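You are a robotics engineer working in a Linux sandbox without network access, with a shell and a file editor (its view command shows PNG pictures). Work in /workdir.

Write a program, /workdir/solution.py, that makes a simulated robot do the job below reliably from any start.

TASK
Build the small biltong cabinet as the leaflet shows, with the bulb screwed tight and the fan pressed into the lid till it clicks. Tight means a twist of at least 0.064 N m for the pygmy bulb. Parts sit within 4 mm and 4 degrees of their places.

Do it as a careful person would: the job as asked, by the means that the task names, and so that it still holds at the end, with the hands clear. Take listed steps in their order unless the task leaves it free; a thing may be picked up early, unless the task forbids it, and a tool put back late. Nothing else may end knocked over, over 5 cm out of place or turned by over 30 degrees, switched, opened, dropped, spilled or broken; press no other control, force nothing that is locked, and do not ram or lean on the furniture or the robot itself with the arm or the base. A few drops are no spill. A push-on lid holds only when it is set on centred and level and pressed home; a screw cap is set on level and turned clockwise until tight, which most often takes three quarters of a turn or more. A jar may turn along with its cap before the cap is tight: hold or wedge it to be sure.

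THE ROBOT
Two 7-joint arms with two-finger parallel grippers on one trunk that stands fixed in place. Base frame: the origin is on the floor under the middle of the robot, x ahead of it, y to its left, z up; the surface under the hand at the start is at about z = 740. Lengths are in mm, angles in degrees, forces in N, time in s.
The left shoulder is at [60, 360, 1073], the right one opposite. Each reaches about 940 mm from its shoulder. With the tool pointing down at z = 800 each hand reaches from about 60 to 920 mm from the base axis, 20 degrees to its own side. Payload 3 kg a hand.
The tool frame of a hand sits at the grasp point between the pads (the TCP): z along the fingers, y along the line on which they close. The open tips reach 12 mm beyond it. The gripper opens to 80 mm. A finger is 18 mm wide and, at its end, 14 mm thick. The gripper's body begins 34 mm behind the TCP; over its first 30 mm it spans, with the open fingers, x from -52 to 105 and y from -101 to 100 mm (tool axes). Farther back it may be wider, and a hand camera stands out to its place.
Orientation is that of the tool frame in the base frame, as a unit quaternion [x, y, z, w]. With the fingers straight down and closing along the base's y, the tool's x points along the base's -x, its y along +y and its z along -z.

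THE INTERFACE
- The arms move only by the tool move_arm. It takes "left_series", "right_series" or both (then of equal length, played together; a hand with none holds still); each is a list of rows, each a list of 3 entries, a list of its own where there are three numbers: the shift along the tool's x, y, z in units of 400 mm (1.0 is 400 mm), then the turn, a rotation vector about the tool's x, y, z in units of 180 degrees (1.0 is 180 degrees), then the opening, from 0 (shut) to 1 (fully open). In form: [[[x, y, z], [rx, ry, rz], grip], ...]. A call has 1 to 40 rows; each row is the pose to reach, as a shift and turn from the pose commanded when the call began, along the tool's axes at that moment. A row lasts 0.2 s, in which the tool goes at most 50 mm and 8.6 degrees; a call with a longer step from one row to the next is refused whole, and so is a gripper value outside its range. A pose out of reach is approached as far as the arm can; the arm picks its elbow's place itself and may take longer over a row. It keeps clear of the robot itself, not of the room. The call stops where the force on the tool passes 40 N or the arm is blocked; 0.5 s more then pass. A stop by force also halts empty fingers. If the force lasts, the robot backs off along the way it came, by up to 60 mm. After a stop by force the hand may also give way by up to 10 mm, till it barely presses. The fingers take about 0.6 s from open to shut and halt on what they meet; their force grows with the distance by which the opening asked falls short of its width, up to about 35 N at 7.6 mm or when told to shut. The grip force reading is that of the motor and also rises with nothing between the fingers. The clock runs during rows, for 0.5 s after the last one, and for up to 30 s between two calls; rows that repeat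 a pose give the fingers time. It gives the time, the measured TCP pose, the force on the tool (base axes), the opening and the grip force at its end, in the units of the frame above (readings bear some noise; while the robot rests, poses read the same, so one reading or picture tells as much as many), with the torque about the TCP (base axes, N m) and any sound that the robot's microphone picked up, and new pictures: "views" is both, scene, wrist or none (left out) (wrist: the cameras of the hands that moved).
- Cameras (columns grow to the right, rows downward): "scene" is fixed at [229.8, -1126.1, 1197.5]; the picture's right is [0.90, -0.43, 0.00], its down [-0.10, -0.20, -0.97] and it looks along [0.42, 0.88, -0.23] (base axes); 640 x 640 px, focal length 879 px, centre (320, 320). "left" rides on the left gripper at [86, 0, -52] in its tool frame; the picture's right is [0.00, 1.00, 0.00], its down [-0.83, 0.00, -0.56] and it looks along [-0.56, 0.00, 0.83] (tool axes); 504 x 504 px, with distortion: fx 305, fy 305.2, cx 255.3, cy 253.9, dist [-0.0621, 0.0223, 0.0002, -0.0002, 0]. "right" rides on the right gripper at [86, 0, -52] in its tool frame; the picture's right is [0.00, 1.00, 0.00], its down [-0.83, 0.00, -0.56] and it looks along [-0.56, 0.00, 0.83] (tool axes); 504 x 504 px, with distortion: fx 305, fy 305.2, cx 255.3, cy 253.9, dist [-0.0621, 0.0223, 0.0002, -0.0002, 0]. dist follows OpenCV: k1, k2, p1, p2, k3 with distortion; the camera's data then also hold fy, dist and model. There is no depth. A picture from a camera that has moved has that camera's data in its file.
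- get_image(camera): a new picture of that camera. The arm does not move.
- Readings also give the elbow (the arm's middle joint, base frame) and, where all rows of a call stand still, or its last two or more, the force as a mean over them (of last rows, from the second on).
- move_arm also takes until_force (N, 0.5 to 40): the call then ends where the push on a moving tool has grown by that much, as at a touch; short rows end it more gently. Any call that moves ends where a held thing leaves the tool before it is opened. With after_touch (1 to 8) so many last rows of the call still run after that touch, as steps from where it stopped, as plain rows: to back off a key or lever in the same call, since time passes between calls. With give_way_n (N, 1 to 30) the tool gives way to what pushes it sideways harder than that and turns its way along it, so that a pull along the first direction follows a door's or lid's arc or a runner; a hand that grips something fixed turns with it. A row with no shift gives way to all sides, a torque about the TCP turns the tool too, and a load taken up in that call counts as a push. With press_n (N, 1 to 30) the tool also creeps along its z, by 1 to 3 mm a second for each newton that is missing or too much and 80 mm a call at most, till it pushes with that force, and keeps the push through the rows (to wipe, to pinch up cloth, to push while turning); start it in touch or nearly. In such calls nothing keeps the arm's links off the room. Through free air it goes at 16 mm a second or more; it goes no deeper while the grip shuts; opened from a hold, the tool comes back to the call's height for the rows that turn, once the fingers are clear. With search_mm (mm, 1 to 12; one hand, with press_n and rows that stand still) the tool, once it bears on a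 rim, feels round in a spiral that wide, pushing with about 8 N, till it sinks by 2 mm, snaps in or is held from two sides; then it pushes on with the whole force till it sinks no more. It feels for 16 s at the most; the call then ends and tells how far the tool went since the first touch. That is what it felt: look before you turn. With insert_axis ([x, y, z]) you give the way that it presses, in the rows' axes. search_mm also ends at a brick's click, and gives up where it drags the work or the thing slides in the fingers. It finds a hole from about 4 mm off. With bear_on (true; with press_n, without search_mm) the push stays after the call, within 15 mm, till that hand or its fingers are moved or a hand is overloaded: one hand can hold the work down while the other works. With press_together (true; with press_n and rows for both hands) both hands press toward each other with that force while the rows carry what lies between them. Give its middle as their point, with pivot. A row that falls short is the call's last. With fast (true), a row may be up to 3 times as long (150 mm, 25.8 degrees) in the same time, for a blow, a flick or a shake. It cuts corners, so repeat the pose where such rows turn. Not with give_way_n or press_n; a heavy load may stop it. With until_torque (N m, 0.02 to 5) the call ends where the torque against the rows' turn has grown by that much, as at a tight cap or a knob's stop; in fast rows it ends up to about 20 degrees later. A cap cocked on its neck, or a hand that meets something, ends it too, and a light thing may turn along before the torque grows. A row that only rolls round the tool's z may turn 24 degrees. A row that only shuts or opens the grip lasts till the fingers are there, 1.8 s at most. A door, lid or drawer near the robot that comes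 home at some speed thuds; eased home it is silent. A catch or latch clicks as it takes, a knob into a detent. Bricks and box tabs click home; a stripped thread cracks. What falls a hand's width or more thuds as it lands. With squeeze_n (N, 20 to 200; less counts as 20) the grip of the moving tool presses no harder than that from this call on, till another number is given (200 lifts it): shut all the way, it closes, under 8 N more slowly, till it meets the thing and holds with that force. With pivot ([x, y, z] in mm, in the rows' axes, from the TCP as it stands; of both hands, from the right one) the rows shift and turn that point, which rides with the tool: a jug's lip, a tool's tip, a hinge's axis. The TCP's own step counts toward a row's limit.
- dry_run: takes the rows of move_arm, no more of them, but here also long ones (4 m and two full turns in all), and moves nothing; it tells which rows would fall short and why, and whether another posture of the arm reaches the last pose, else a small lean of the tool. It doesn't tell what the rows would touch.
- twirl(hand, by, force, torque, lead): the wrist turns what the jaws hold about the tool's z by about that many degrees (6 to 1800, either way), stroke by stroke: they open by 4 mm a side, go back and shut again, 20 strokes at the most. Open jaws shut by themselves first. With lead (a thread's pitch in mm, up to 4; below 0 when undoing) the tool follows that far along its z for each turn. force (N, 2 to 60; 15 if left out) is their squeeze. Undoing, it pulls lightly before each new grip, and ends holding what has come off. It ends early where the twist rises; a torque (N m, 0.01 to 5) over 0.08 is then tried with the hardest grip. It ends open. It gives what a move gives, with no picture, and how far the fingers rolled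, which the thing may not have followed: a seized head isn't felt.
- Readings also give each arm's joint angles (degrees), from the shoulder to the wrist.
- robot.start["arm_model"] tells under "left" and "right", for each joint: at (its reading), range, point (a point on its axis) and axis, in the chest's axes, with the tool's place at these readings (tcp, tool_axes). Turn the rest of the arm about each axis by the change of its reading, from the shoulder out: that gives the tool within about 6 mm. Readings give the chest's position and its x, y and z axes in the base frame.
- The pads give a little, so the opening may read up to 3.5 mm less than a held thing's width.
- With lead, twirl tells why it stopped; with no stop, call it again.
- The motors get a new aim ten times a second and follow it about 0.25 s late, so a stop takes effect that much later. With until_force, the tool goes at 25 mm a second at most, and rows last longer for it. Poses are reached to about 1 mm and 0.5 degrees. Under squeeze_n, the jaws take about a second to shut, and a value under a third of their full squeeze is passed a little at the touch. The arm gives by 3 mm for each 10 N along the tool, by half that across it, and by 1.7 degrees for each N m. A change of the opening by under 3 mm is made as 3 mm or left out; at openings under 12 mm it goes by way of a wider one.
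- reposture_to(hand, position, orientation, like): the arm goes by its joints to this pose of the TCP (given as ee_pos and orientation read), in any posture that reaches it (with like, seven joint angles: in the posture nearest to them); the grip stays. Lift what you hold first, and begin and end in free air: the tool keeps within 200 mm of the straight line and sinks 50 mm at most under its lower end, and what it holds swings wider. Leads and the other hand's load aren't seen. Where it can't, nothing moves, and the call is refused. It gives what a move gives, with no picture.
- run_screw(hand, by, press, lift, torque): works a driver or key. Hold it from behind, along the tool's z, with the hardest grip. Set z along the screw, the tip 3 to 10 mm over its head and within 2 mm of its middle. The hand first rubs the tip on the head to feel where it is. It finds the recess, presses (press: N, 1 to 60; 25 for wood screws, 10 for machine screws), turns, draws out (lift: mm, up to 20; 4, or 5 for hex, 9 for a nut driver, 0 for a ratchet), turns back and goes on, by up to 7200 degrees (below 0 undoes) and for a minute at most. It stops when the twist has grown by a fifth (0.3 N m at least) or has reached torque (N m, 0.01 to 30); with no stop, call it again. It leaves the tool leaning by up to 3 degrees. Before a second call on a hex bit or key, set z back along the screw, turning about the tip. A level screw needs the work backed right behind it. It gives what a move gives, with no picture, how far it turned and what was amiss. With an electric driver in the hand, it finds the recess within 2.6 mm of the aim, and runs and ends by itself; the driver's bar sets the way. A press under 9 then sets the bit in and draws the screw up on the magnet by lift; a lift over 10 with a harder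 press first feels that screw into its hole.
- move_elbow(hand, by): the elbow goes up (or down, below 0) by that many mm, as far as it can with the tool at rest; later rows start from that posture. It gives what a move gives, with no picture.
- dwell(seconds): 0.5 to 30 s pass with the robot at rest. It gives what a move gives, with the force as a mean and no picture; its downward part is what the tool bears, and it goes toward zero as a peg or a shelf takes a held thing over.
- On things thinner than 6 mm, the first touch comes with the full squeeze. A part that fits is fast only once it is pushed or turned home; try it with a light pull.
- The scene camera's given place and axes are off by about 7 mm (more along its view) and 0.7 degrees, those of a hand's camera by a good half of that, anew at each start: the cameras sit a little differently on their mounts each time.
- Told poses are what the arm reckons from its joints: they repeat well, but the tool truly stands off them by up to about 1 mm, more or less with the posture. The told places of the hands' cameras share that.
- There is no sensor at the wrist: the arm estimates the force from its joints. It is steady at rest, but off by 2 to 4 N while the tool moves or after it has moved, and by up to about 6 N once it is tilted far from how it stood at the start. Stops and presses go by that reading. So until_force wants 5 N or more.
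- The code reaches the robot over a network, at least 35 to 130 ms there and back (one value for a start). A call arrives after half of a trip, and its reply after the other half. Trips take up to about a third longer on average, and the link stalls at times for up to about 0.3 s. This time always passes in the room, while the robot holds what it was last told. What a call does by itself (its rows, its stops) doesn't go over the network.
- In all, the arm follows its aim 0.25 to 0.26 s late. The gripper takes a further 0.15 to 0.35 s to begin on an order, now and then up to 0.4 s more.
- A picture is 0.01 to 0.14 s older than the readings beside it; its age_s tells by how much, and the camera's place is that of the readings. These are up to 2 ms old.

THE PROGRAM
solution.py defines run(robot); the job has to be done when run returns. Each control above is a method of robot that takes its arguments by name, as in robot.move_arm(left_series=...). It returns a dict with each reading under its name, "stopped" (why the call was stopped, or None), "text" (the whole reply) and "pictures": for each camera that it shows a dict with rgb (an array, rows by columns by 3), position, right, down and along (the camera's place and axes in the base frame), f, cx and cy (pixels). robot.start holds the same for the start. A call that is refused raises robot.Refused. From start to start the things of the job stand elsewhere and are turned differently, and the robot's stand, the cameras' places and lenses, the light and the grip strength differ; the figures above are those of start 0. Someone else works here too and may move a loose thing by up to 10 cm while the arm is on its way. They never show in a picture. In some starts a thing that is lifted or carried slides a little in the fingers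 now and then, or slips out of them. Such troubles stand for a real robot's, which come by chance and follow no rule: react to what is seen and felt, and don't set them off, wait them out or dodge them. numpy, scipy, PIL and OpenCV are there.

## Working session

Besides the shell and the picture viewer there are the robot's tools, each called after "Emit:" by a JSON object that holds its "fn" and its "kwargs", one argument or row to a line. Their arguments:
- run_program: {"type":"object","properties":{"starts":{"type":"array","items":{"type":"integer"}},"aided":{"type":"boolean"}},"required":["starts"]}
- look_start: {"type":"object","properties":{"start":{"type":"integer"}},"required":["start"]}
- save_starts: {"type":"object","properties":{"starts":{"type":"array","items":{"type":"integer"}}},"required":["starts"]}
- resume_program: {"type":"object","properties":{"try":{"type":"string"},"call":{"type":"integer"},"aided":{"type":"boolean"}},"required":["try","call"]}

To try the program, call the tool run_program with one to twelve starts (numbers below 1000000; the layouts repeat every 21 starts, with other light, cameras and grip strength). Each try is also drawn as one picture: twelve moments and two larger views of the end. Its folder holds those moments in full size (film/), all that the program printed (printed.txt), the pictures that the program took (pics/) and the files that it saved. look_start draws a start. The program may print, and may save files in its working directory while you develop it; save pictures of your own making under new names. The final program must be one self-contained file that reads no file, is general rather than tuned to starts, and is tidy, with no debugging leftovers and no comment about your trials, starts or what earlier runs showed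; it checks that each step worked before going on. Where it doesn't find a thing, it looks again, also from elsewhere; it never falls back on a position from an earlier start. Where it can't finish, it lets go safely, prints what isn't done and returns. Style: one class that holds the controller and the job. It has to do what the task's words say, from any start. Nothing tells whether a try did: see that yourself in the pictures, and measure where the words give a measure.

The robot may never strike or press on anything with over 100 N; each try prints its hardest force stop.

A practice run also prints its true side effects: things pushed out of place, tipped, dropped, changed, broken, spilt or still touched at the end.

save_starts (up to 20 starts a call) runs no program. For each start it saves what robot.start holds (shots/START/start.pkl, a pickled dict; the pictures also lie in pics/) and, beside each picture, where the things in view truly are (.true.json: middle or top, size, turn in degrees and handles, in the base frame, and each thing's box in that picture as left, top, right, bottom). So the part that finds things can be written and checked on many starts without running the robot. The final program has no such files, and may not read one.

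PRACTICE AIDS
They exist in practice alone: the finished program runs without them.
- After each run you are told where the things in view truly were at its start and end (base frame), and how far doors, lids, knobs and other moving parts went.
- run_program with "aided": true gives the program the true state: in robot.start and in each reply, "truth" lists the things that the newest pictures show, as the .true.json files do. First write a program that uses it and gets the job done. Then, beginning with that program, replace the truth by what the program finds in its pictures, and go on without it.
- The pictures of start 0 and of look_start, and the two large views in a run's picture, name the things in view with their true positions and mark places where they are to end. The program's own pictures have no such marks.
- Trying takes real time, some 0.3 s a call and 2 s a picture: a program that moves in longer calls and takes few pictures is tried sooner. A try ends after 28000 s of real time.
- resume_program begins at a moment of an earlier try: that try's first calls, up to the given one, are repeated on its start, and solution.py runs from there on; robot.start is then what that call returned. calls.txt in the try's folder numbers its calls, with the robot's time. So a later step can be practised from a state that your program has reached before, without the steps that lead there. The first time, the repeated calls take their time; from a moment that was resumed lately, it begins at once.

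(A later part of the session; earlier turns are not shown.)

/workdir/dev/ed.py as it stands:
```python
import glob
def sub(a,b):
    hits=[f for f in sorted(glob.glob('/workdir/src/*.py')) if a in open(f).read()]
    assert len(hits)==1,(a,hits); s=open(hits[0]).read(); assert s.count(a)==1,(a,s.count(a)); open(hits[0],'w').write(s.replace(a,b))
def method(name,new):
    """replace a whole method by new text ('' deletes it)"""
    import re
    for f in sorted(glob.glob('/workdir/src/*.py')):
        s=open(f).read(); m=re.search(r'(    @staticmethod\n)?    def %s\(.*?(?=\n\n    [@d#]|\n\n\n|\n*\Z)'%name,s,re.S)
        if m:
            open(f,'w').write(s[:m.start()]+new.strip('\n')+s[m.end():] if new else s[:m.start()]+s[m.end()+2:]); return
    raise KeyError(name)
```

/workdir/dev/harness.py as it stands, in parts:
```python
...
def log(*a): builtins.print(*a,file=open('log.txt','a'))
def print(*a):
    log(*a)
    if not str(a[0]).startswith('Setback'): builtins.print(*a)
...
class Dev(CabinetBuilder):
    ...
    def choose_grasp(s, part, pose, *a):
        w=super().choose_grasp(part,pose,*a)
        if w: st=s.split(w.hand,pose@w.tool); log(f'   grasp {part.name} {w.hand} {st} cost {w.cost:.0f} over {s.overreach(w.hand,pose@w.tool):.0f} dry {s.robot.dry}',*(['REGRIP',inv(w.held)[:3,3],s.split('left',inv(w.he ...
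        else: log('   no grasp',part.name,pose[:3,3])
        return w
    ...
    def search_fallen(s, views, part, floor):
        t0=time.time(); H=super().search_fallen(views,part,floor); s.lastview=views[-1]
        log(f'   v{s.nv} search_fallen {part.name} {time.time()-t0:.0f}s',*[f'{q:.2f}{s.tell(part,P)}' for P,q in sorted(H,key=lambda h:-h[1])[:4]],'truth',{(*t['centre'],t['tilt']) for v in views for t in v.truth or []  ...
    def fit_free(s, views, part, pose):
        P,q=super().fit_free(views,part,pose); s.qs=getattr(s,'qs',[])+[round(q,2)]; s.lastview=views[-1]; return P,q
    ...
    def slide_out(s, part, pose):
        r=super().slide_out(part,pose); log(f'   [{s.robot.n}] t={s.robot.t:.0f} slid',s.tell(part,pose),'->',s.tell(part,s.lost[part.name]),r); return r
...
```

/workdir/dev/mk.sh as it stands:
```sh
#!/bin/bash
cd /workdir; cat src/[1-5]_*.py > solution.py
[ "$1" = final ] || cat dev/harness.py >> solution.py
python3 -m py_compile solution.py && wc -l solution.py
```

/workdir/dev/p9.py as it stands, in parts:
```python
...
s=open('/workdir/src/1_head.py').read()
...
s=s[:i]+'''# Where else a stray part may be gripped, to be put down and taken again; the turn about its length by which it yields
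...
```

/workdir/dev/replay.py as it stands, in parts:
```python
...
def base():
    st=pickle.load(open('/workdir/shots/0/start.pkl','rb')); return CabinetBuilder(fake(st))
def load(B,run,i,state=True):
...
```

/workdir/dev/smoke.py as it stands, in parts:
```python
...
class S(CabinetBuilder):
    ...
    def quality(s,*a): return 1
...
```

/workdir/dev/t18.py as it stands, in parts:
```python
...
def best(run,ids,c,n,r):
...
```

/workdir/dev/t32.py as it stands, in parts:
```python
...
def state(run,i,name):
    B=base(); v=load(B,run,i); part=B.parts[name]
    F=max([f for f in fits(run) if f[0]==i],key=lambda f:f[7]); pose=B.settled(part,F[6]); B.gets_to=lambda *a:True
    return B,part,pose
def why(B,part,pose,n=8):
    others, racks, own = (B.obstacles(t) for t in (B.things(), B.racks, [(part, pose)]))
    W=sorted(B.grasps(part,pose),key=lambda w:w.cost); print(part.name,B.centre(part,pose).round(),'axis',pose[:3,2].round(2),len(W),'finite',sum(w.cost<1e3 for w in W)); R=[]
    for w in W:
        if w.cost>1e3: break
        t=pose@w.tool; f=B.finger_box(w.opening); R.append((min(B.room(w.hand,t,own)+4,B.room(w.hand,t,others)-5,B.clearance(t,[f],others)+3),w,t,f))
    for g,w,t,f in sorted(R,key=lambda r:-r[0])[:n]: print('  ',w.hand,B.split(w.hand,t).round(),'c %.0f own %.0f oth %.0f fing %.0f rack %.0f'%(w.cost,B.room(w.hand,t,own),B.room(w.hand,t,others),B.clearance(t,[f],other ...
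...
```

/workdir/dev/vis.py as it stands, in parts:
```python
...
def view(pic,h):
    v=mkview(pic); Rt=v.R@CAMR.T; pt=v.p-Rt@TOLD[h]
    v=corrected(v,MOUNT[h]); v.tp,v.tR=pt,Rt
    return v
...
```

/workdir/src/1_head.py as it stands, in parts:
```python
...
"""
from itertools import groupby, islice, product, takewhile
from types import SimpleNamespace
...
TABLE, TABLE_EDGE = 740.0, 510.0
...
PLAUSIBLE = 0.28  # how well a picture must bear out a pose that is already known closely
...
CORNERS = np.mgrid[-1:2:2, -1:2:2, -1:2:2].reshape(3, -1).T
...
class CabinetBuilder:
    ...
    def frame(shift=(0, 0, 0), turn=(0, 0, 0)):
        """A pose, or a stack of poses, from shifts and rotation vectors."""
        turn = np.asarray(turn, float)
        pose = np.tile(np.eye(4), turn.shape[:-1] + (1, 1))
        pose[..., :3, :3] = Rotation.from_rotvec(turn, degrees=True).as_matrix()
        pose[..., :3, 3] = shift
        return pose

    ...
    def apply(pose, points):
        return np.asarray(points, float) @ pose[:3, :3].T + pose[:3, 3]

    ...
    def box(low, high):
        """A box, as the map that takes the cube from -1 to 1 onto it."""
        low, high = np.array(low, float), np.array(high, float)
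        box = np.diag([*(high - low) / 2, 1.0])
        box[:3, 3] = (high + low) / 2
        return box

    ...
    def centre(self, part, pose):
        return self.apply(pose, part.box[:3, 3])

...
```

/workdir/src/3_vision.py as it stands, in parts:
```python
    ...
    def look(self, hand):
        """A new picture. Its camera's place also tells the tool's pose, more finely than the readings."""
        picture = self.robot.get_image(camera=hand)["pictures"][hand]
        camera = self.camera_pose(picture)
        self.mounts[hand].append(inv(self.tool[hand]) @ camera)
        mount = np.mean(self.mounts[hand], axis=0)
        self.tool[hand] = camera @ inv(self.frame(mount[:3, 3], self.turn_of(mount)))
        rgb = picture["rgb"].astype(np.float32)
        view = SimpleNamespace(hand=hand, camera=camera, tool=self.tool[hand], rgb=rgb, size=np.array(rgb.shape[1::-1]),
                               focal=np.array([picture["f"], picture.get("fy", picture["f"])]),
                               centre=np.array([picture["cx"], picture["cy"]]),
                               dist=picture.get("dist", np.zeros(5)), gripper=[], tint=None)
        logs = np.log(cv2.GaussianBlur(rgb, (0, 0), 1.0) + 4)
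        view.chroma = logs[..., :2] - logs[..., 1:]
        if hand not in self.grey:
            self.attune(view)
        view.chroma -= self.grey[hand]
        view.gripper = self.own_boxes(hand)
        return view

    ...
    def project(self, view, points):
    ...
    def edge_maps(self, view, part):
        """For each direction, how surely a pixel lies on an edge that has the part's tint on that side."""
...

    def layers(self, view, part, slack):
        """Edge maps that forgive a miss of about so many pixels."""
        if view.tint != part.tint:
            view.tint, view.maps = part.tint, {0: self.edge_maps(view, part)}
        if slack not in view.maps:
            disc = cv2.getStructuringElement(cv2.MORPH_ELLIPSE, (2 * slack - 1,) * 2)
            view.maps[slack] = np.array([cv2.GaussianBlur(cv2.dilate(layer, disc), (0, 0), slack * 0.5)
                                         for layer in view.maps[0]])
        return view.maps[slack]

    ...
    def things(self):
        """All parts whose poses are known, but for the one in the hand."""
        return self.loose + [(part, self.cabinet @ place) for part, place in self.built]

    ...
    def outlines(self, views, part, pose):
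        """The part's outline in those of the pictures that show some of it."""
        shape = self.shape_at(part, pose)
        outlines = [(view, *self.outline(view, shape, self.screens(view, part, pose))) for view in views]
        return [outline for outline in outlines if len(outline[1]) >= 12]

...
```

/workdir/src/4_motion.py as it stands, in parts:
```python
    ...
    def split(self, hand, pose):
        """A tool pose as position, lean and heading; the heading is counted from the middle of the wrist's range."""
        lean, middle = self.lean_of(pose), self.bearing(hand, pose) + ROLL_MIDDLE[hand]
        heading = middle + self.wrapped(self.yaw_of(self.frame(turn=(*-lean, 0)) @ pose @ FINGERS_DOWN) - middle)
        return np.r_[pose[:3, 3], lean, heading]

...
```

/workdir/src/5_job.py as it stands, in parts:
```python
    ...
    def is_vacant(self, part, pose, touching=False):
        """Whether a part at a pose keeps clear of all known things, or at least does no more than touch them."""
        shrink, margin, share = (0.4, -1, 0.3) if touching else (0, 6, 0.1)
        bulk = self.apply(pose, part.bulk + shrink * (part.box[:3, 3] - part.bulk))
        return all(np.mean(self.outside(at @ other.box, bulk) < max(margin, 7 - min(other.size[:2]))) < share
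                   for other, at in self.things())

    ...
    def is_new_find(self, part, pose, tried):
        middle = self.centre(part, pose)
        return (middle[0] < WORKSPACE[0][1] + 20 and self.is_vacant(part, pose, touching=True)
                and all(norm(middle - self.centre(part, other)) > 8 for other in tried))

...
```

```bash
cd /workdir/dev; cat > t35.py <<'E'
from t32 import *
st=pickle.load(open('/workdir/shots/0/start.pkl','rb')); m=st['arm_model']['left']; print([j['range'] for j in (m['joints'] if isinstance(m,dict) and 'joints' in m else m) if isinstance(j,dict)] or m)
B,part,pose=state('034_start72',82,'end panel'); print(pose.round(2)); why(B,part,pose,4); print([(p.name,P[:3,3].round()) for p,P in B.loose if 'panel' in p.name])
E
python3 t35.py; cd ../runs;  f(){ sed 's/  */ /g; s/\[ /[/g' | cut -c1-175; }; awk '/install clear panel/{c++} c==1' 034_start72/log.txt | grep -E "Gl|grasp|slid|True|drag|pick|FELL|STOP|Setb|jaws" | grep -v "no grasp" | sed -n '6,44p' | f
```

```text
{'at': [-51.05, -21.8, -4.23, 142.57, -1.96, 59.27, -53.95], 'range': [[-164.0, 164.0], [-99.0, 99.0], [-164.0, 164.0], [6.0, 174.0], [-164.0, 164.0], [-33.0, 179.0], [-209.0, 119.0]], 'point': [[60.0, 360.0, 0.0], [60.0, 360.0, 0.0], [-13.8, 268.7, 293.4], [29.5, 332.0, 324.0], [245.9, 634.6, 198.1], [245.9, 634.6, 198.1], [297.4, 705.8, 91.0]], 'axis': [[0.0, 0.0, -1.0], [-0.7776, 0.6287, 0.0], [0.2335, 0.2888, -0.9285], [-0.8185, 0.5738, -0.0274], [-0.5044, -0.6952, 0.5122], [-0.8086, 0.5883, 0.0021], [0.0025, -0.0001, 1.0]], 'slides': [False, False, False, False, False, False, False], 'tcp': [297.1, 705.8, -9.0], 'tool_axes': [[-1.0, -0.0002, 0.0025], [-0.0002, 1.0, 0.0001], [-0.0025, 0.0001, -1.0]]}
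[[ -0.    -1.     0.01 689.58]
 [ -1.     0.    -0.   553.97]
 [  0.    -0.01  -1.   915.98]
 [  0.     0.     0.     1.  ]]
end panel [690. 554. 832.] axis [ 0.01 -0.   -1.  ] 0 finite 0
[('clear panel', array([811., 554., 748.])), ('clear panel', array([871., 554., 748.])), ('end panel', array([751., 554., 748.]))]
 [812] t=1734 jaws 28 -> 28.1 [639.3 405.1 1074.9]
Setback: the clear panel slipped out of the fingers.
 v167 confirm ([640,369,824]|0) q 0.53 0.53 0.49 0.49 0.38 0.38 True ([640,369,824]|0) err [0.3 0.2 -0.4] tilt 0 dyaw 0.6
 grasp clear panel left [639. 414.1 885.7 0.1 -0. -88.4] cost 9 over -218 dry 3
 [843] t=1806 jaws 0 -> 4.0 [639.2 414.4 885.2]
 [847] t=1813 STOP stopped in row 5 (left hand): the held thing left the tool; the commanded pose is now the measured one [657.7, 583.4, 961.6] 0.0 
 FELL clear panel from [640.3 369.4 740.1] bottom 816.0 [([711.0, 532.0, 776.0], 90)] scene
 FELL clear panel from [640.3 369.4 740.1] bottom 816.0 [([711.0, 532.0, 776.0], 90)] left
 [851] t=1817 jaws 28 -> 28.1 [657.7 583.5 961.6]
Setback: the clear panel slipped out of the fingers.
 v174 confirm ([711,532,775]|90) q 0.62 0.62 0.62 0.62 0.38 0.37 True ([711,532,775]|90) err [0.1 0. -0.6] tilt 90 dyaw 0.2
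 drag [711.8 531.5 790.7] -> [625.5, 486.6, 779.2] [3.0, 1.3, 7.6] [0.1 -0.1 10.1]
 drag [625.5 486.6 779.2] -> [569.8, 455.2, 756.3] [1.5, 3.9, 4.3] [-0.1 -0.4 10.2]
 [884] t=1902 slid ([711,532,775]|90) -> ([569,456,741]|90) True
 drag [560.4 449.1 756.3] -> [544.9, 498.2, 756.6] [0.1, -5.2, 10.6] [-0. -0.2 -2.7]
 [1095] t=2347 slid ([584,465,743]|90) -> ([544,499,743]|90) True
 v232 confirm ([545,500,742]|90) q 0.55 0.55 0.56 0.56 0.3 0.37 True ([544,500,742]|90) err [0.4 0.1 -0.4] tilt 90 dyaw -0.3
 grasp clear panel left [477. 464.5 742.2 -12. -82.4 81.5] cost 62 over -383 dry 8
 [1131] t=2417 jaws 0 -> 5.1 [477. 464. 743.5]
 sink to 161.0 F7: 168.4 True [-0.3 -0.5] [-2.3, 1.8, -0.8]
 sink to 161.0 F7: 168.0 True [-0.1 0.4] [-0.4, -0.5, 1.5]
 sink to 161.0 F7: 168.3 True [-0.6 0.4] [-1.3, 0.6, 1.8]
 sink to 161.0 F7: 169.2 True [-0.9 1. ] [-0.5, 1.6, -0.2]
 sink to 161.0 F7: 169.4 True [-0.3 1.3] [-1.1, -0.1, -1.3]
 sink to 161.0 F7: 170.5 True [-0.6 -0.5] [-1.0, -0.4, -1.8]
 sink to 161.0 F7: 169.4 True [1.3 0.2] [-0.8, -1.0, 0.6]
 sink to 161.0 F7: 169.3 True [-1.9 0.2] [-0.6, 0.8, 1.2]
 sink to 161.0 F7: 169.2 True [-0.6 2.6] [-1.3, 0.1, 1.7]
 sink to 161.0 F7: 170.2 True [-0.1 -2.2] [-0.6, 0.1, -1.9]
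Setback: the clear panel doesn't go in.
 sink to -10.0 F7: 6.0 True [1. 0.1] [0.4, -2.1, 0.2]
 [1248] t=2603 jaws 28 -> 28.1 [810.3 508.5 896.1]
 grasp clear panel left [811.1 508.5 893.5 -0. 0. 90.3] cost 21 over -34 dry 8
 [1257] t=2619 jaws 0 -> 4.0 [810.7 506.7 893.3]
 sink to 161.0 F7: 169.9 True [-0.2 1.1] [-1.0, -0.5, 1.0]
 sink to 161.0 F7: 170.3 True [0. 0.7] [-2.8, -1.2, -0.6]
 sink to 161.0 F7: 171.2 True [-0.1 1.1] [-0.7, -0.3, 1.1]
 sink to 161.0 F7: 170.8 True [-2.8 1. ] [-0.7, 0.2, -0.1]
 sink to 161.0 F7: 171.3 True [0.5 1.1] [0.0, 0.1, 2.2]
```

```bash
cd /workdir/runs; python3 - <<'E'
import cv2,numpy as np,glob
def L(p): return cv2.resize(cv2.imread(p),(400,400),interpolation=cv2.INTER_AREA)
A=[L(f'034_start65/v{i:03d}.png') for i in (74,75,76,88)]
B=[L(f'034_start64/v{i:03d}.png') for i in (114,115,116)]+[L(sorted(glob.glob('034_start64/drop*scene.png'),key=lambda s:int(s.split('drop')[1].split('_')[0]))[-1])]
cv2.imwrite('/tmp/m.png',np.vstack([np.hstack(A),np.hstack(B)]))
E
grep -h "search_fallen" 034_start65/log.txt | sed -n 3,4p | cut -c1-220;  grep -h "search_fallen lid" 034_start64/log.txt | head -2 | cut -c1-220
```

```text
   v63 search_fallen post 15s 0.78([537,244,847]|0) 0.78([537,244,847]|0) 0.78([537,244,847]|0) 0.77([537,244,847]|0) truth set()
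   v73 search_fallen end panel 11s 0.25([649,-18,923]|104) 0.23([666,,28,954]|84) 0.23([655,,-8,952]|58) 0.23([669,,11,940]|82) truth {(740.0, 190.0, 763.0, 102)}
   v116 search_fallen lid 8s 0.41([,537,,102,1017]|43) 0.33([610,133,985]|45) 0.33([,586,,148,1010]|46) 0.29([587,139,992]|36) truth {(664.0, 69.0, 937.0, 53)}
   v128 search_fallen lid 11s 0.46([736,,57,841]|54) 0.35([591,,61,922]|84) 0.29([699,,66,856]|44) 0.29([734,-93,762]|28) truth {(664.0, 69.0, 937.0, 53)}
```

View /tmp/m.png

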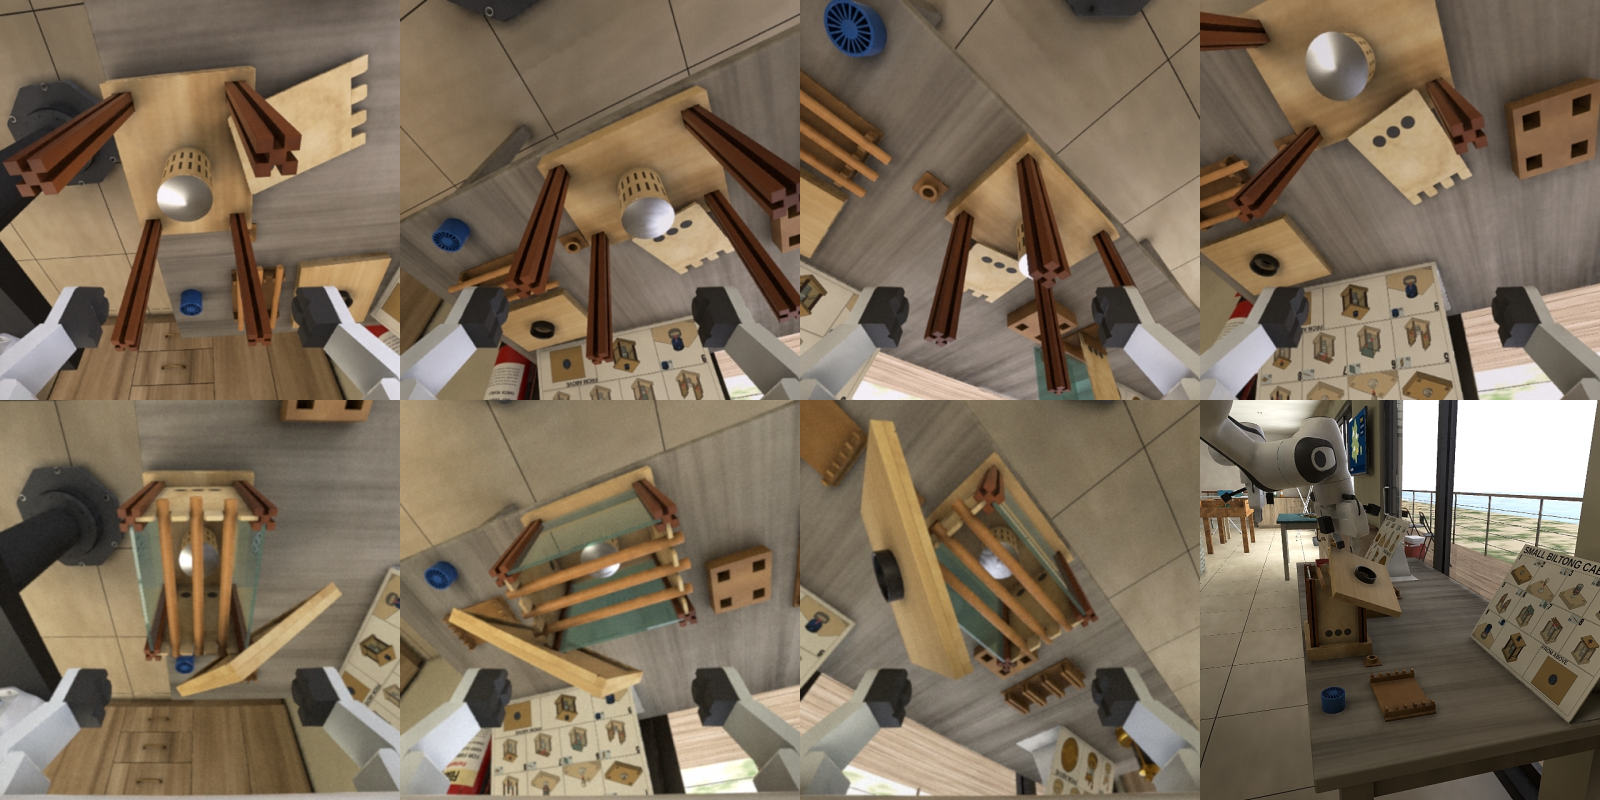

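```bash
cd /workdir/runs; f(){ sed 's/  */ /g; s/\[ /[/g' | cut -c1-150; }; awk '/\[1131\]/{c++} c==1' 034_start72/log.txt | head -18 | f; echo ...; awk '/\[1257\]/{c++} c==1' 034_start72/log.txt | head -20 | f; awk '/\[1257\]/{c++} c==1' 034_start72/log.txt | grep -E "Setback|grasp|FELL|thud" | f | head -20
```

```text
 [1131] t=2417 jaws 0 -> 5.1 [477. 464. 743.5]
 v233 see_load clear panel q 0.62 0.43 0.48 0.49 d [-0.8 -0. -1.9] [-0. -0.3 0. ] err [0.1 0.5 -1.5] tilt 180 dyaw 0.0
 v233 see_cabinet frame q0.56 at [595.2 159.4 739.6] d [-0.6 0.3 -0. ] [0. -0. -0.1] 
 v233 between_supports post top q0.56 at [536.9 73.4 749.6] d [-0.1 0.2 -0. ] [-0. 0. 0.] err [-0.1 0.4 0.1] tilt 0 dyaw 0.2
 v233 between_supports post top q0.60 at [533.4 242.8 749.6] d [-0.1 -0.3 -0. ] [0. -0. 0.] err [-0.6 -0.2 0.1] tilt 0 dyaw 0.2
 lined up in 7 [-0.33, 0.4, 178.55] [-0.18, -0.14, 0.27]
 sink to 161.0 F7: 168.4 True [-0.3 -0.5] [-2.3, 1.8, -0.8]
 v234 see_load clear panel q 0.56 d [2. 0. 0.7] [-0. -0.6 0. ] err [0.3 -1.9 1.2] tilt 179 dyaw -0.4
 v235 see_load clear panel q 0.66 0.51 0.52 0.51 d [-1.7 0. -1.8] [-0. -0.2 0. ] err [-0.4 -0.8 -0. ] tilt 179 dyaw 0.1
 v235 see_cabinet frame q0.56 at [595.2 159.6 739.3] d [0. 0.2 -0.3] [0. -0. 0.] 
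 v235 between_supports post top q0.54 at [536.9 73.8 749.6] d [-0.1 0.4 -0. ] [-0. -0. 0.] err [-0.1 0.8 0.1] tilt 0 dyaw 0.2
 v235 between_supports post top q0.58 at [533.3 243.2 749.6] d [-0.1 -0.1 -0. ] [0. -0. 0.] err [-0.7 0.2 0.1] tilt 0 dyaw 0.2
 lined up in 3 [-0.46, -0.23, 177.96] [-0.3, 0.11, -0.19]
 sink to 161.0 F7: 168.0 True [-0.1 0.4] [-0.4, -0.5, 1.5]
 v236 see_load clear panel q 0.63 d [-0.5 0. -1.3] [0. -0.6 -0. ] err [-0.5 -0.6 1.6] tilt 178 dyaw 0.1
 v237 see_load clear panel q 0.6 0.56 0.59 0.58 d [0.7 -0. 0.2] [-0. 0.2 0. ] err [0.2 -1.8 1.2] tilt 178 dyaw -0.4
 v237 see_cabinet frame q0.57 at [595.2 159.4 739.9] d [-0.1 -0.2 0.3] [0. -0. -0.] 
 v237 between_supports post top q0.59 at [536.9 73. 749.6] d [-0.1 -0.2 0. ] [0. -0. 0.] err [-0.1 0. 0.1] tilt 0 dyaw 0.2
...
 [1257] t=2619 jaws 0 -> 4.0 [810.7 506.7 893.3]
 v255 see_load clear panel q 0.45 0.53 0.53 0.53 0.36 0.36 0.32 d [-2.8 -0.1 -22.4] [-0.1 0.2 0.1] err [0.4 -1.8 -0.8] tilt 180 dyaw 0.3
 v255 see_cabinet frame q0.55 at [595.3 159.3 739.6] d [-0. -0. -0.] [0. -0. -0.] 
 v255 between_supports post top q0.50 at [537. 73.3 749.6] d [-0.1 0.2 -0. ] [-0. -0. -0.] err [-0. 0.3 0.1] tilt 0 dyaw 0.2
 v255 between_supports post top q0.57 at [533.5 242.9 749.6] d [-0.1 -0.2 -0. ] [0. -0. -0.] err [-0.5 -0.1 0.1] tilt 0 dyaw 0.2
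 lined up in 5 [0.37, 0.25, 177.83] [-0.0, 0.13, 0.05]
 sink to 161.0 F7: 169.9 True [-0.2 1.1] [-1.0, -0.5, 1.0]
 v256 see_load clear panel q 0.54 d [0.7 -0. 1.5] [0. -0.3 -0. ] err [0.1 -3.1 1.5] tilt 180 dyaw 0.3
 v257 see_load clear panel q 0.56 0.45 0.45 0.43 d [-2.8 0. -0.9] [-0. -0. 0.] err [-0.4 -1. 0.8] tilt 180 dyaw 0.3
 v257 see_cabinet frame q0.54 at [595.1 159.4 739.7] d [-0.2 0.1 0.1] [0. -0. -0.] 
 v257 between_supports post top q0.52 at [536.8 73.2 749.6] d [-0.1 0. -0. ] [0. -0. -0.] err [-0.2 0.2 0.1] tilt 0 dyaw 0.2
 v257 between_supports post top q0.57 at [533.3 243. 749.6] d [-0. -0.2 -0. ] [0. 0. 0.] err [-0.7 -0. 0.1] tilt 0 dyaw 0.2
 lined up in 2 [0.28, 0.17, 178.59] [-0.16, 0.26, 0.05]
 sink to 161.0 F7: 170.3 True [0. 0.7] [-2.8, -1.2, -0.6]
 v258 see_load clear panel q 0.56 d [1.2 0. 0.7] [0. -0.9 0. ] err [0. -2.9 1.7] tilt 179 dyaw 0.3
 v259 see_load clear panel q 0.58 0.57 0.57 0.57 d [-0. 0. 0.7] [-0.1 0.5 0. ] err [-0.1 -2.9 1.7] tilt 179 dyaw 0.3
 v259 see_cabinet frame q0.55 at [595.4 159.5 739.5] d [0.3 0.1 -0.1] [0. -0. 0.] 
 v259 between_supports post top q0.56 at [537. 73.5 749.6] d [-0.2 0.3 -0. ] [-0. -0. 0.] err [0. 0.5 0.1] tilt 0 dyaw 0.2
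 v259 between_supports post top q0.57 at [533.5 243. 749.6] d [-0.1 -0.2 -0. ] [0. -0. 0.] err [-0.5 0. 0.1] tilt 0 dyaw 0.2
 lined up in 2 [-0.24, -0.05, 178.28] [-0.02, 0.13, 0.09]
Setback: the clear panel doesn't go in.
 no grasp clear panel [809.9 545.5 771.4]
 no grasp clear panel [809.7 545.7 771.3]
 no grasp clear panel [810.1 545.6 770.9]
 no grasp clear panel [809.8 545.6 771.5]
 no grasp clear panel [809.6 545.5 771.3]
 no grasp clear panel [809.9 545.8 771.1]
 no grasp clear panel [809.7 545.8 771.2]
 no grasp clear panel [809.6 545.6 771.3]
 no grasp clear panel [809.7 545.6 771.5]
 no grasp clear panel [809.8 545.8 771.4]
 no grasp clear panel [809.7 545.7 771.3]
 no grasp clear panel [809.5 545.6 771.2]
 no grasp clear panel [809.6 545.7 771.3]
 no grasp clear panel [809.7 545.6 771.3]
```

```bash
cd /workdir/dev; cat replay.py | head -32; grep -n "v7[3-9] \|v8[0-9] \|v90 " ../runs/034_start65/log.txt | cut -c1-200 | sed 's/  */ /g'
```

```text
from t1 import *
def base():
    st=pickle.load(open('/workdir/shots/0/start.pkl','rb')); return CabinetBuilder(fake(st))
def load(B,run,i,state=True):
    d=pickle.load(open(f'/workdir/runs/{run}/v{i:03d}.pkl','rb')); v=NS(**d); v.tint=None
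    v.rgb=cv2.imread(f'/workdir/runs/{run}/v{i:03d}.png')[:,:,::-1].astype(np.float32)
    logs=np.log(cv2.GaussianBlur(v.rgb,(0,0),1.0)+4); v.chroma=logs[...,:2]-logs[...,1:]-v.grey
    B.mount_error=d['mount_error']; B.width=d['width']; B.tool[v.hand]=v.tool; v.gripper=B.own_boxes(v.hand)
    if state:
        B.loose=[(B.parts[n],P) for n,P in d['loose']]; B.built=[(B.parts[n],P) for n,P in d['built']]; B.cabinet=d['cabinet']
        B.racks=[(B.parts[n].rack,P) for n,P in d.get('racks',[])]; B.lost=dict(d.get('lost',{}))
        B.load=d['load'] and NS(**dict(d['load'],part=B.parts[d['load']['part']]))
    return v
def fits(run):
    f=open(f'/workdir/runs/{run}/fits.pkl','rb'); out=[]
    while True:
        try: out.append(pickle.load(f))
        except EOFError: return out
def draw(B,v,items,size=504,crop=False,txt=''):
    im=v.rgb.astype(np.uint8).copy(); U=[]
    for part,pose in items:
        P,a,_=B.outline(v,B.shape_at(part,pose),B.screens(v,part,pose)); U.append(B.project(v,P))
    A=np.concatenate(U) if U else np.zeros((0,2)); c=np.array([252,252.]); r=252
    if crop and len(A): c=(A.min(0)+A.max(0))/2; r=min(252,np.ptp(A,axis=0).max()/2+20)
    k=size/(2*r); im=cv2.warpAffine(im,np.array([[k,0,size/2-k*c[0]],[0,k,size/2-k*c[1]]]),(size,size),flags=cv2.INTER_CUBIC)
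    for n,u in enumerate(U):
        for p in (u-c)*k+size/2: cv2.circle(im,(int(p[0]*16),int(p[1]*16)),12,[(0,255,0),(255,0,255),(0,255,255)][n%3],-1,cv2.LINE_AA,4)
    cv2.putText(im,txt,(4,14),0,0.45,(255,255,0),1); return im
def grid(ims,cols,out='/tmp/m.png'):
    ims=list(ims)
    while len(ims)%cols: ims.append(np.zeros_like(ims[0]))
    cv2.imwrite(out,np.vstack([np.hstack(ims[i:i+cols]) for i in range(0,len(ims),cols)])[:,:,::-1])
151: v73 search_fallen end panel 11s 0.25([649,-18,923]|104) 0.23([666,,28,954]|84) 0.23([655,,-8,952]|58) 0.23([669,,11,940]|82) truth {(740.0, 190.0, 763.0, 102)}
152: v76 search_fallen end panel 21s 0.56([,858,-118,,753]|90) 0.52([596,107,762]|88) 0.50([,858,-118,,753]|90) 0.50([,854,-119,,755]|88) truth {(740.0, 190.0, 763.0, 102)}
153: v79 confirm ([,819,-120,,757]|95) q 0.17 0.36 0.19 0.19 False ([,820,-120,,753]|96) err [ 79.9 -310.1 -10.2] tilt 102 dyaw -14.8
154: v82 confirm ([,784,-123,,755]|87) q 0.2 0.2 0.22 0.21 False ([,786,-122,,759]|90) err [ 45.7 -311.7 -4.3] tilt 102 dyaw -12.4
155: v85 confirm ([,769,-126,,809]|51) q 0.19 0.18 0.15 0.16 False ([,770,-126,,811]|50) err [ 29.7 -315.5 47.8] tilt 102 dyaw -26.6
156: v90 search_fallen end panel 34s 0.51([770,414,768]|90) 0.46([749,555,831]|0) 0.46([749,555,831]|0) 0.41([,709,-135,,767]|89) truth {(740.0, 190.0, 763.0, 102)}
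```

```bash
cd /workdir/dev; cat > t36.py <<'E'
from replay import *
import re,glob
from multiprocessing import Pool
cases=[]
for d in sorted(glob.glob('/workdir/runs/03[34]_start*')):
    run=d.split('/')[-1]; seen=set()
    for l in open(d+'/log.txt'):
        m=re.match(r'\s+v(\d+) search_fallen (\D+) \d+s .*truth \{(.*)\}',l)
        if m and m[3] not in seen and m[2] in('end panel','clear panel','rod','post','bulb'):
            T=np.array(eval('['+m[3]+']'))
            if len(T)==1 and 700<T[0,2]<880 and 'REPO' not in l:
                p=pickle.load(open(f'{d}/v{int(m[1]):03d}.pkl','rb'))
                if p['camera'][2,3]<1130 and norm(p['camera'][:2,3]-T[0,:2])<330: seen.add(m[3]); cases.append((run,int(m[1]),m[2],T[0,:3]))
def one(c):
    run,i,name,T=c; out=[]
    for masked in MODES:
        B=base(); V=[load(B,run,k) for k in (i-2,i-1,i)]; part=B.parts[name]; t0=time.time()
        for v in V:
            v.mask=1
            if masked: v.mask=B.unexplained(v)
        H=sorted(B.search_fallen(V,part,TABLE),key=lambda h:-h[1]); tried=[]; r='-'
        for P,q in H:
            if q>PLAUSIBLE and B.is_new_find(part,P,tried):
                tried.append(P)
                if norm(B.centre(part,P)-T)<14: r=f'{len(tried)}:{q:.2f}'; break
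        out.append(f'{r}/{len(tried)} {time.time()-t0:.0f}s')
    return f'{run[2:3]}_{run[-2:]} v{i} {name} {T.round()} '+' | '.join(out)
MODES=eval(sys.argv[1])
if __name__=='__main__':
    cases=[c for c in cases if c[2] in sys.argv[2].split(',')]; print(len(cases))
    with Pool(2) as p:
        for r in p.imap(one,cases): print(r,flush=True)
E
cat > p13.py <<'E'
from ed import *
sub("gripper=[], tint=None)","gripper=[], tint=None, mask=1)")
sub("view.tint, view.maps = part.tint, {0: self.edge_maps(view, part)}","view.tint, view.maps = part.tint, {0: self.edge_maps(view, part) * view.mask}")
sub('''    def layers(self, view, part, slack):''','''    def unexplained(self, view):
        """A mask that blots out the edges of the known things and their racks."""
        mask = np.ones(view.size[::-1], np.uint8)
        edges = np.array([np.linspace(a, b, 6) for a, b in combinations(CORNERS, 2) if (a != b).sum() == 1])
        for thing, pose in self.things() + self.racks:
            cv2.polylines(mask, np.int32(self.project(view, self.apply(pose @ thing.box, edges))), False, 0, 7)
        return mask

    def layers(self, view, part, slack):''')
sub("from itertools import groupby,","from itertools import combinations, groupby,")
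E
python3 p13.py; cd ..; dev/mk.sh; cd dev; sed -i 's/v=NS(\*\*d); v.tint=None/v=NS(**d); v.tint=None; v.mask=1/' replay.py; timeout 570 python3 t36.py "(0,1)" "end panel,clear panel"
```

```text
1726 solution.py
23
4_63 v74 clear panel [703. 359. 769.] 1:0.63/1 17s | 1:0.47/1 18s
4_63 v80 clear panel [585. 432. 742.] 1:0.47/1 15s | 1:0.46/1 16s
4_63 v120 clear panel [544. 496. 742.] 1:0.48/1 16s | 1:0.48/1 15s
4_67 v82 end panel [630. 372. 742.] 1:0.67/1 17s | 1:0.64/1 16s
4_67 v88 end panel [563. 450. 742.] 1:0.65/1 14s | 1:0.65/1 15s
4_67 v94 end panel [550. 503. 742.] 1:0.56/1 14s | 1:0.56/1 14s
4_67 v100 end panel [543. 500. 742.] 1:0.51/1 14s | 1:0.51/1 14s
4_67 v312 end panel [535. 368. 742.] 1:0.61/1 17s | 1:0.59/1 17s
4_67 v318 end panel [541. 502. 742.] 1:0.49/1 15s | 1:0.49/1 15s
4_67 v340 clear panel [555. 598. 742.] 1:0.45/1 16s | 1:0.45/1 15s
4_67 v395 clear panel [561. 452. 742.] 1:0.46/1 15s | 1:0.46/1 16s
4_67 v444 clear panel [550. 502. 742.] 1:0.46/1 15s | 1:0.46/1 15s
4_67 v488 clear panel [671. 345. 838.] 1:0.47/1 19s | 1:0.34/1 18s
4_67 v537 clear panel [573. 384. 742.] 1:0.50/1 18s | 1:0.49/1 17s
4_67 v565 clear panel [548. 495. 742.] 1:0.45/1 15s | 1:0.45/1 15s
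4_67 v582 clear panel [541. 496. 742.] 1:0.44/1 15s | 1:0.44/1 15s
4_72 v96 end panel [569. 539. 742.] 1:0.59/1 16s | 1:0.59/1 17s
4_72 v102 end panel [541. 501. 742.] 2:0.44/2 14s | 1:0.44/1 14s
4_72 v171 clear panel [711. 532. 776.] 1:0.61/1 18s | 1:0.52/1 17s
4_72 v177 clear panel [583. 464. 742.] 1:0.50/1 16s | 1:0.49/1 15s
4_72 v229 clear panel [544. 500. 742.] 1:0.52/1 13s | 1:0.52/1 13s
4_72 v278 clear panel [842. 546. 849.] 1:0.52/1 14s | 1:0.45/1 14s
4_72 v284 clear panel [843. 546. 849.] -/6 14s | 1:0.45/1 14s
```

```bash
cd /workdir/dev; cat > t37.py <<'E'
import sys; sys.argv=['x','(0,1)','']
from t36 import *
C=[('034_start65',76,'end panel',np.array([740,190,763.])),('034_start65',90,'end panel',np.array([740,190,763.]))]
with Pool(2) as p:
    for r in p.imap(one,C): print(r)
B=base(); V=[load(B,'034_start65',k) for k in (74,75,76)]; part=B.parts['end panel']; best=[]
for yaw in range(-40,41,10):
  for flip in (0,180):
    P=B.frame((740,190,763),(0,0,yaw+flip))@B.frame(turn=(0,90+(12 if flip==0 else -12),0))@B.frame(turn=(0,0,90))@B.frame(-part.box[:3,3])
    best.append(B.fit_free(V,part,P))
P,q=max(best,key=lambda b:b[1]); print(q,B.centre(part,P),P[:3,2],[round(o[3],2) for o in B.outlines(V,part,P)],[B.quality([v],part,P).round(2) for v in V],B.is_vacant(part,P,True))
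v=V[0]; u=B.project(v,B.apply(P,(0,0,110))).astype(int); print(v.chroma[u[1],u[0]],v.rgb[u[1],u[0]])
B.drag=lambda hand,part,pose,tools: print('drag',hand,[B.split(hand,t).round() for t in tools]); B.gets_to=lambda *a:True
print(B.choose_grasp(part,P),B.slide_out(part,P))
E
python3 t37.py
```

```text
4_65 v76 end panel [740. 190. 763.] -/6 13s | 1:0.32/1 13s
4_65 v90 end panel [740. 190. 763.] -/7 13s | 1:0.28/1 13s
0.40803450679566355 [739.22 190.23 762.51] [ 0.94  0.27 -0.21] [np.float64(0.93), np.float64(0.72), np.float64(0.49)] [np.float64(0.56), np.float64(0.31), np.float64(0.26)] True
[0.01 0.13] [212. 184. 137.]
None False
```

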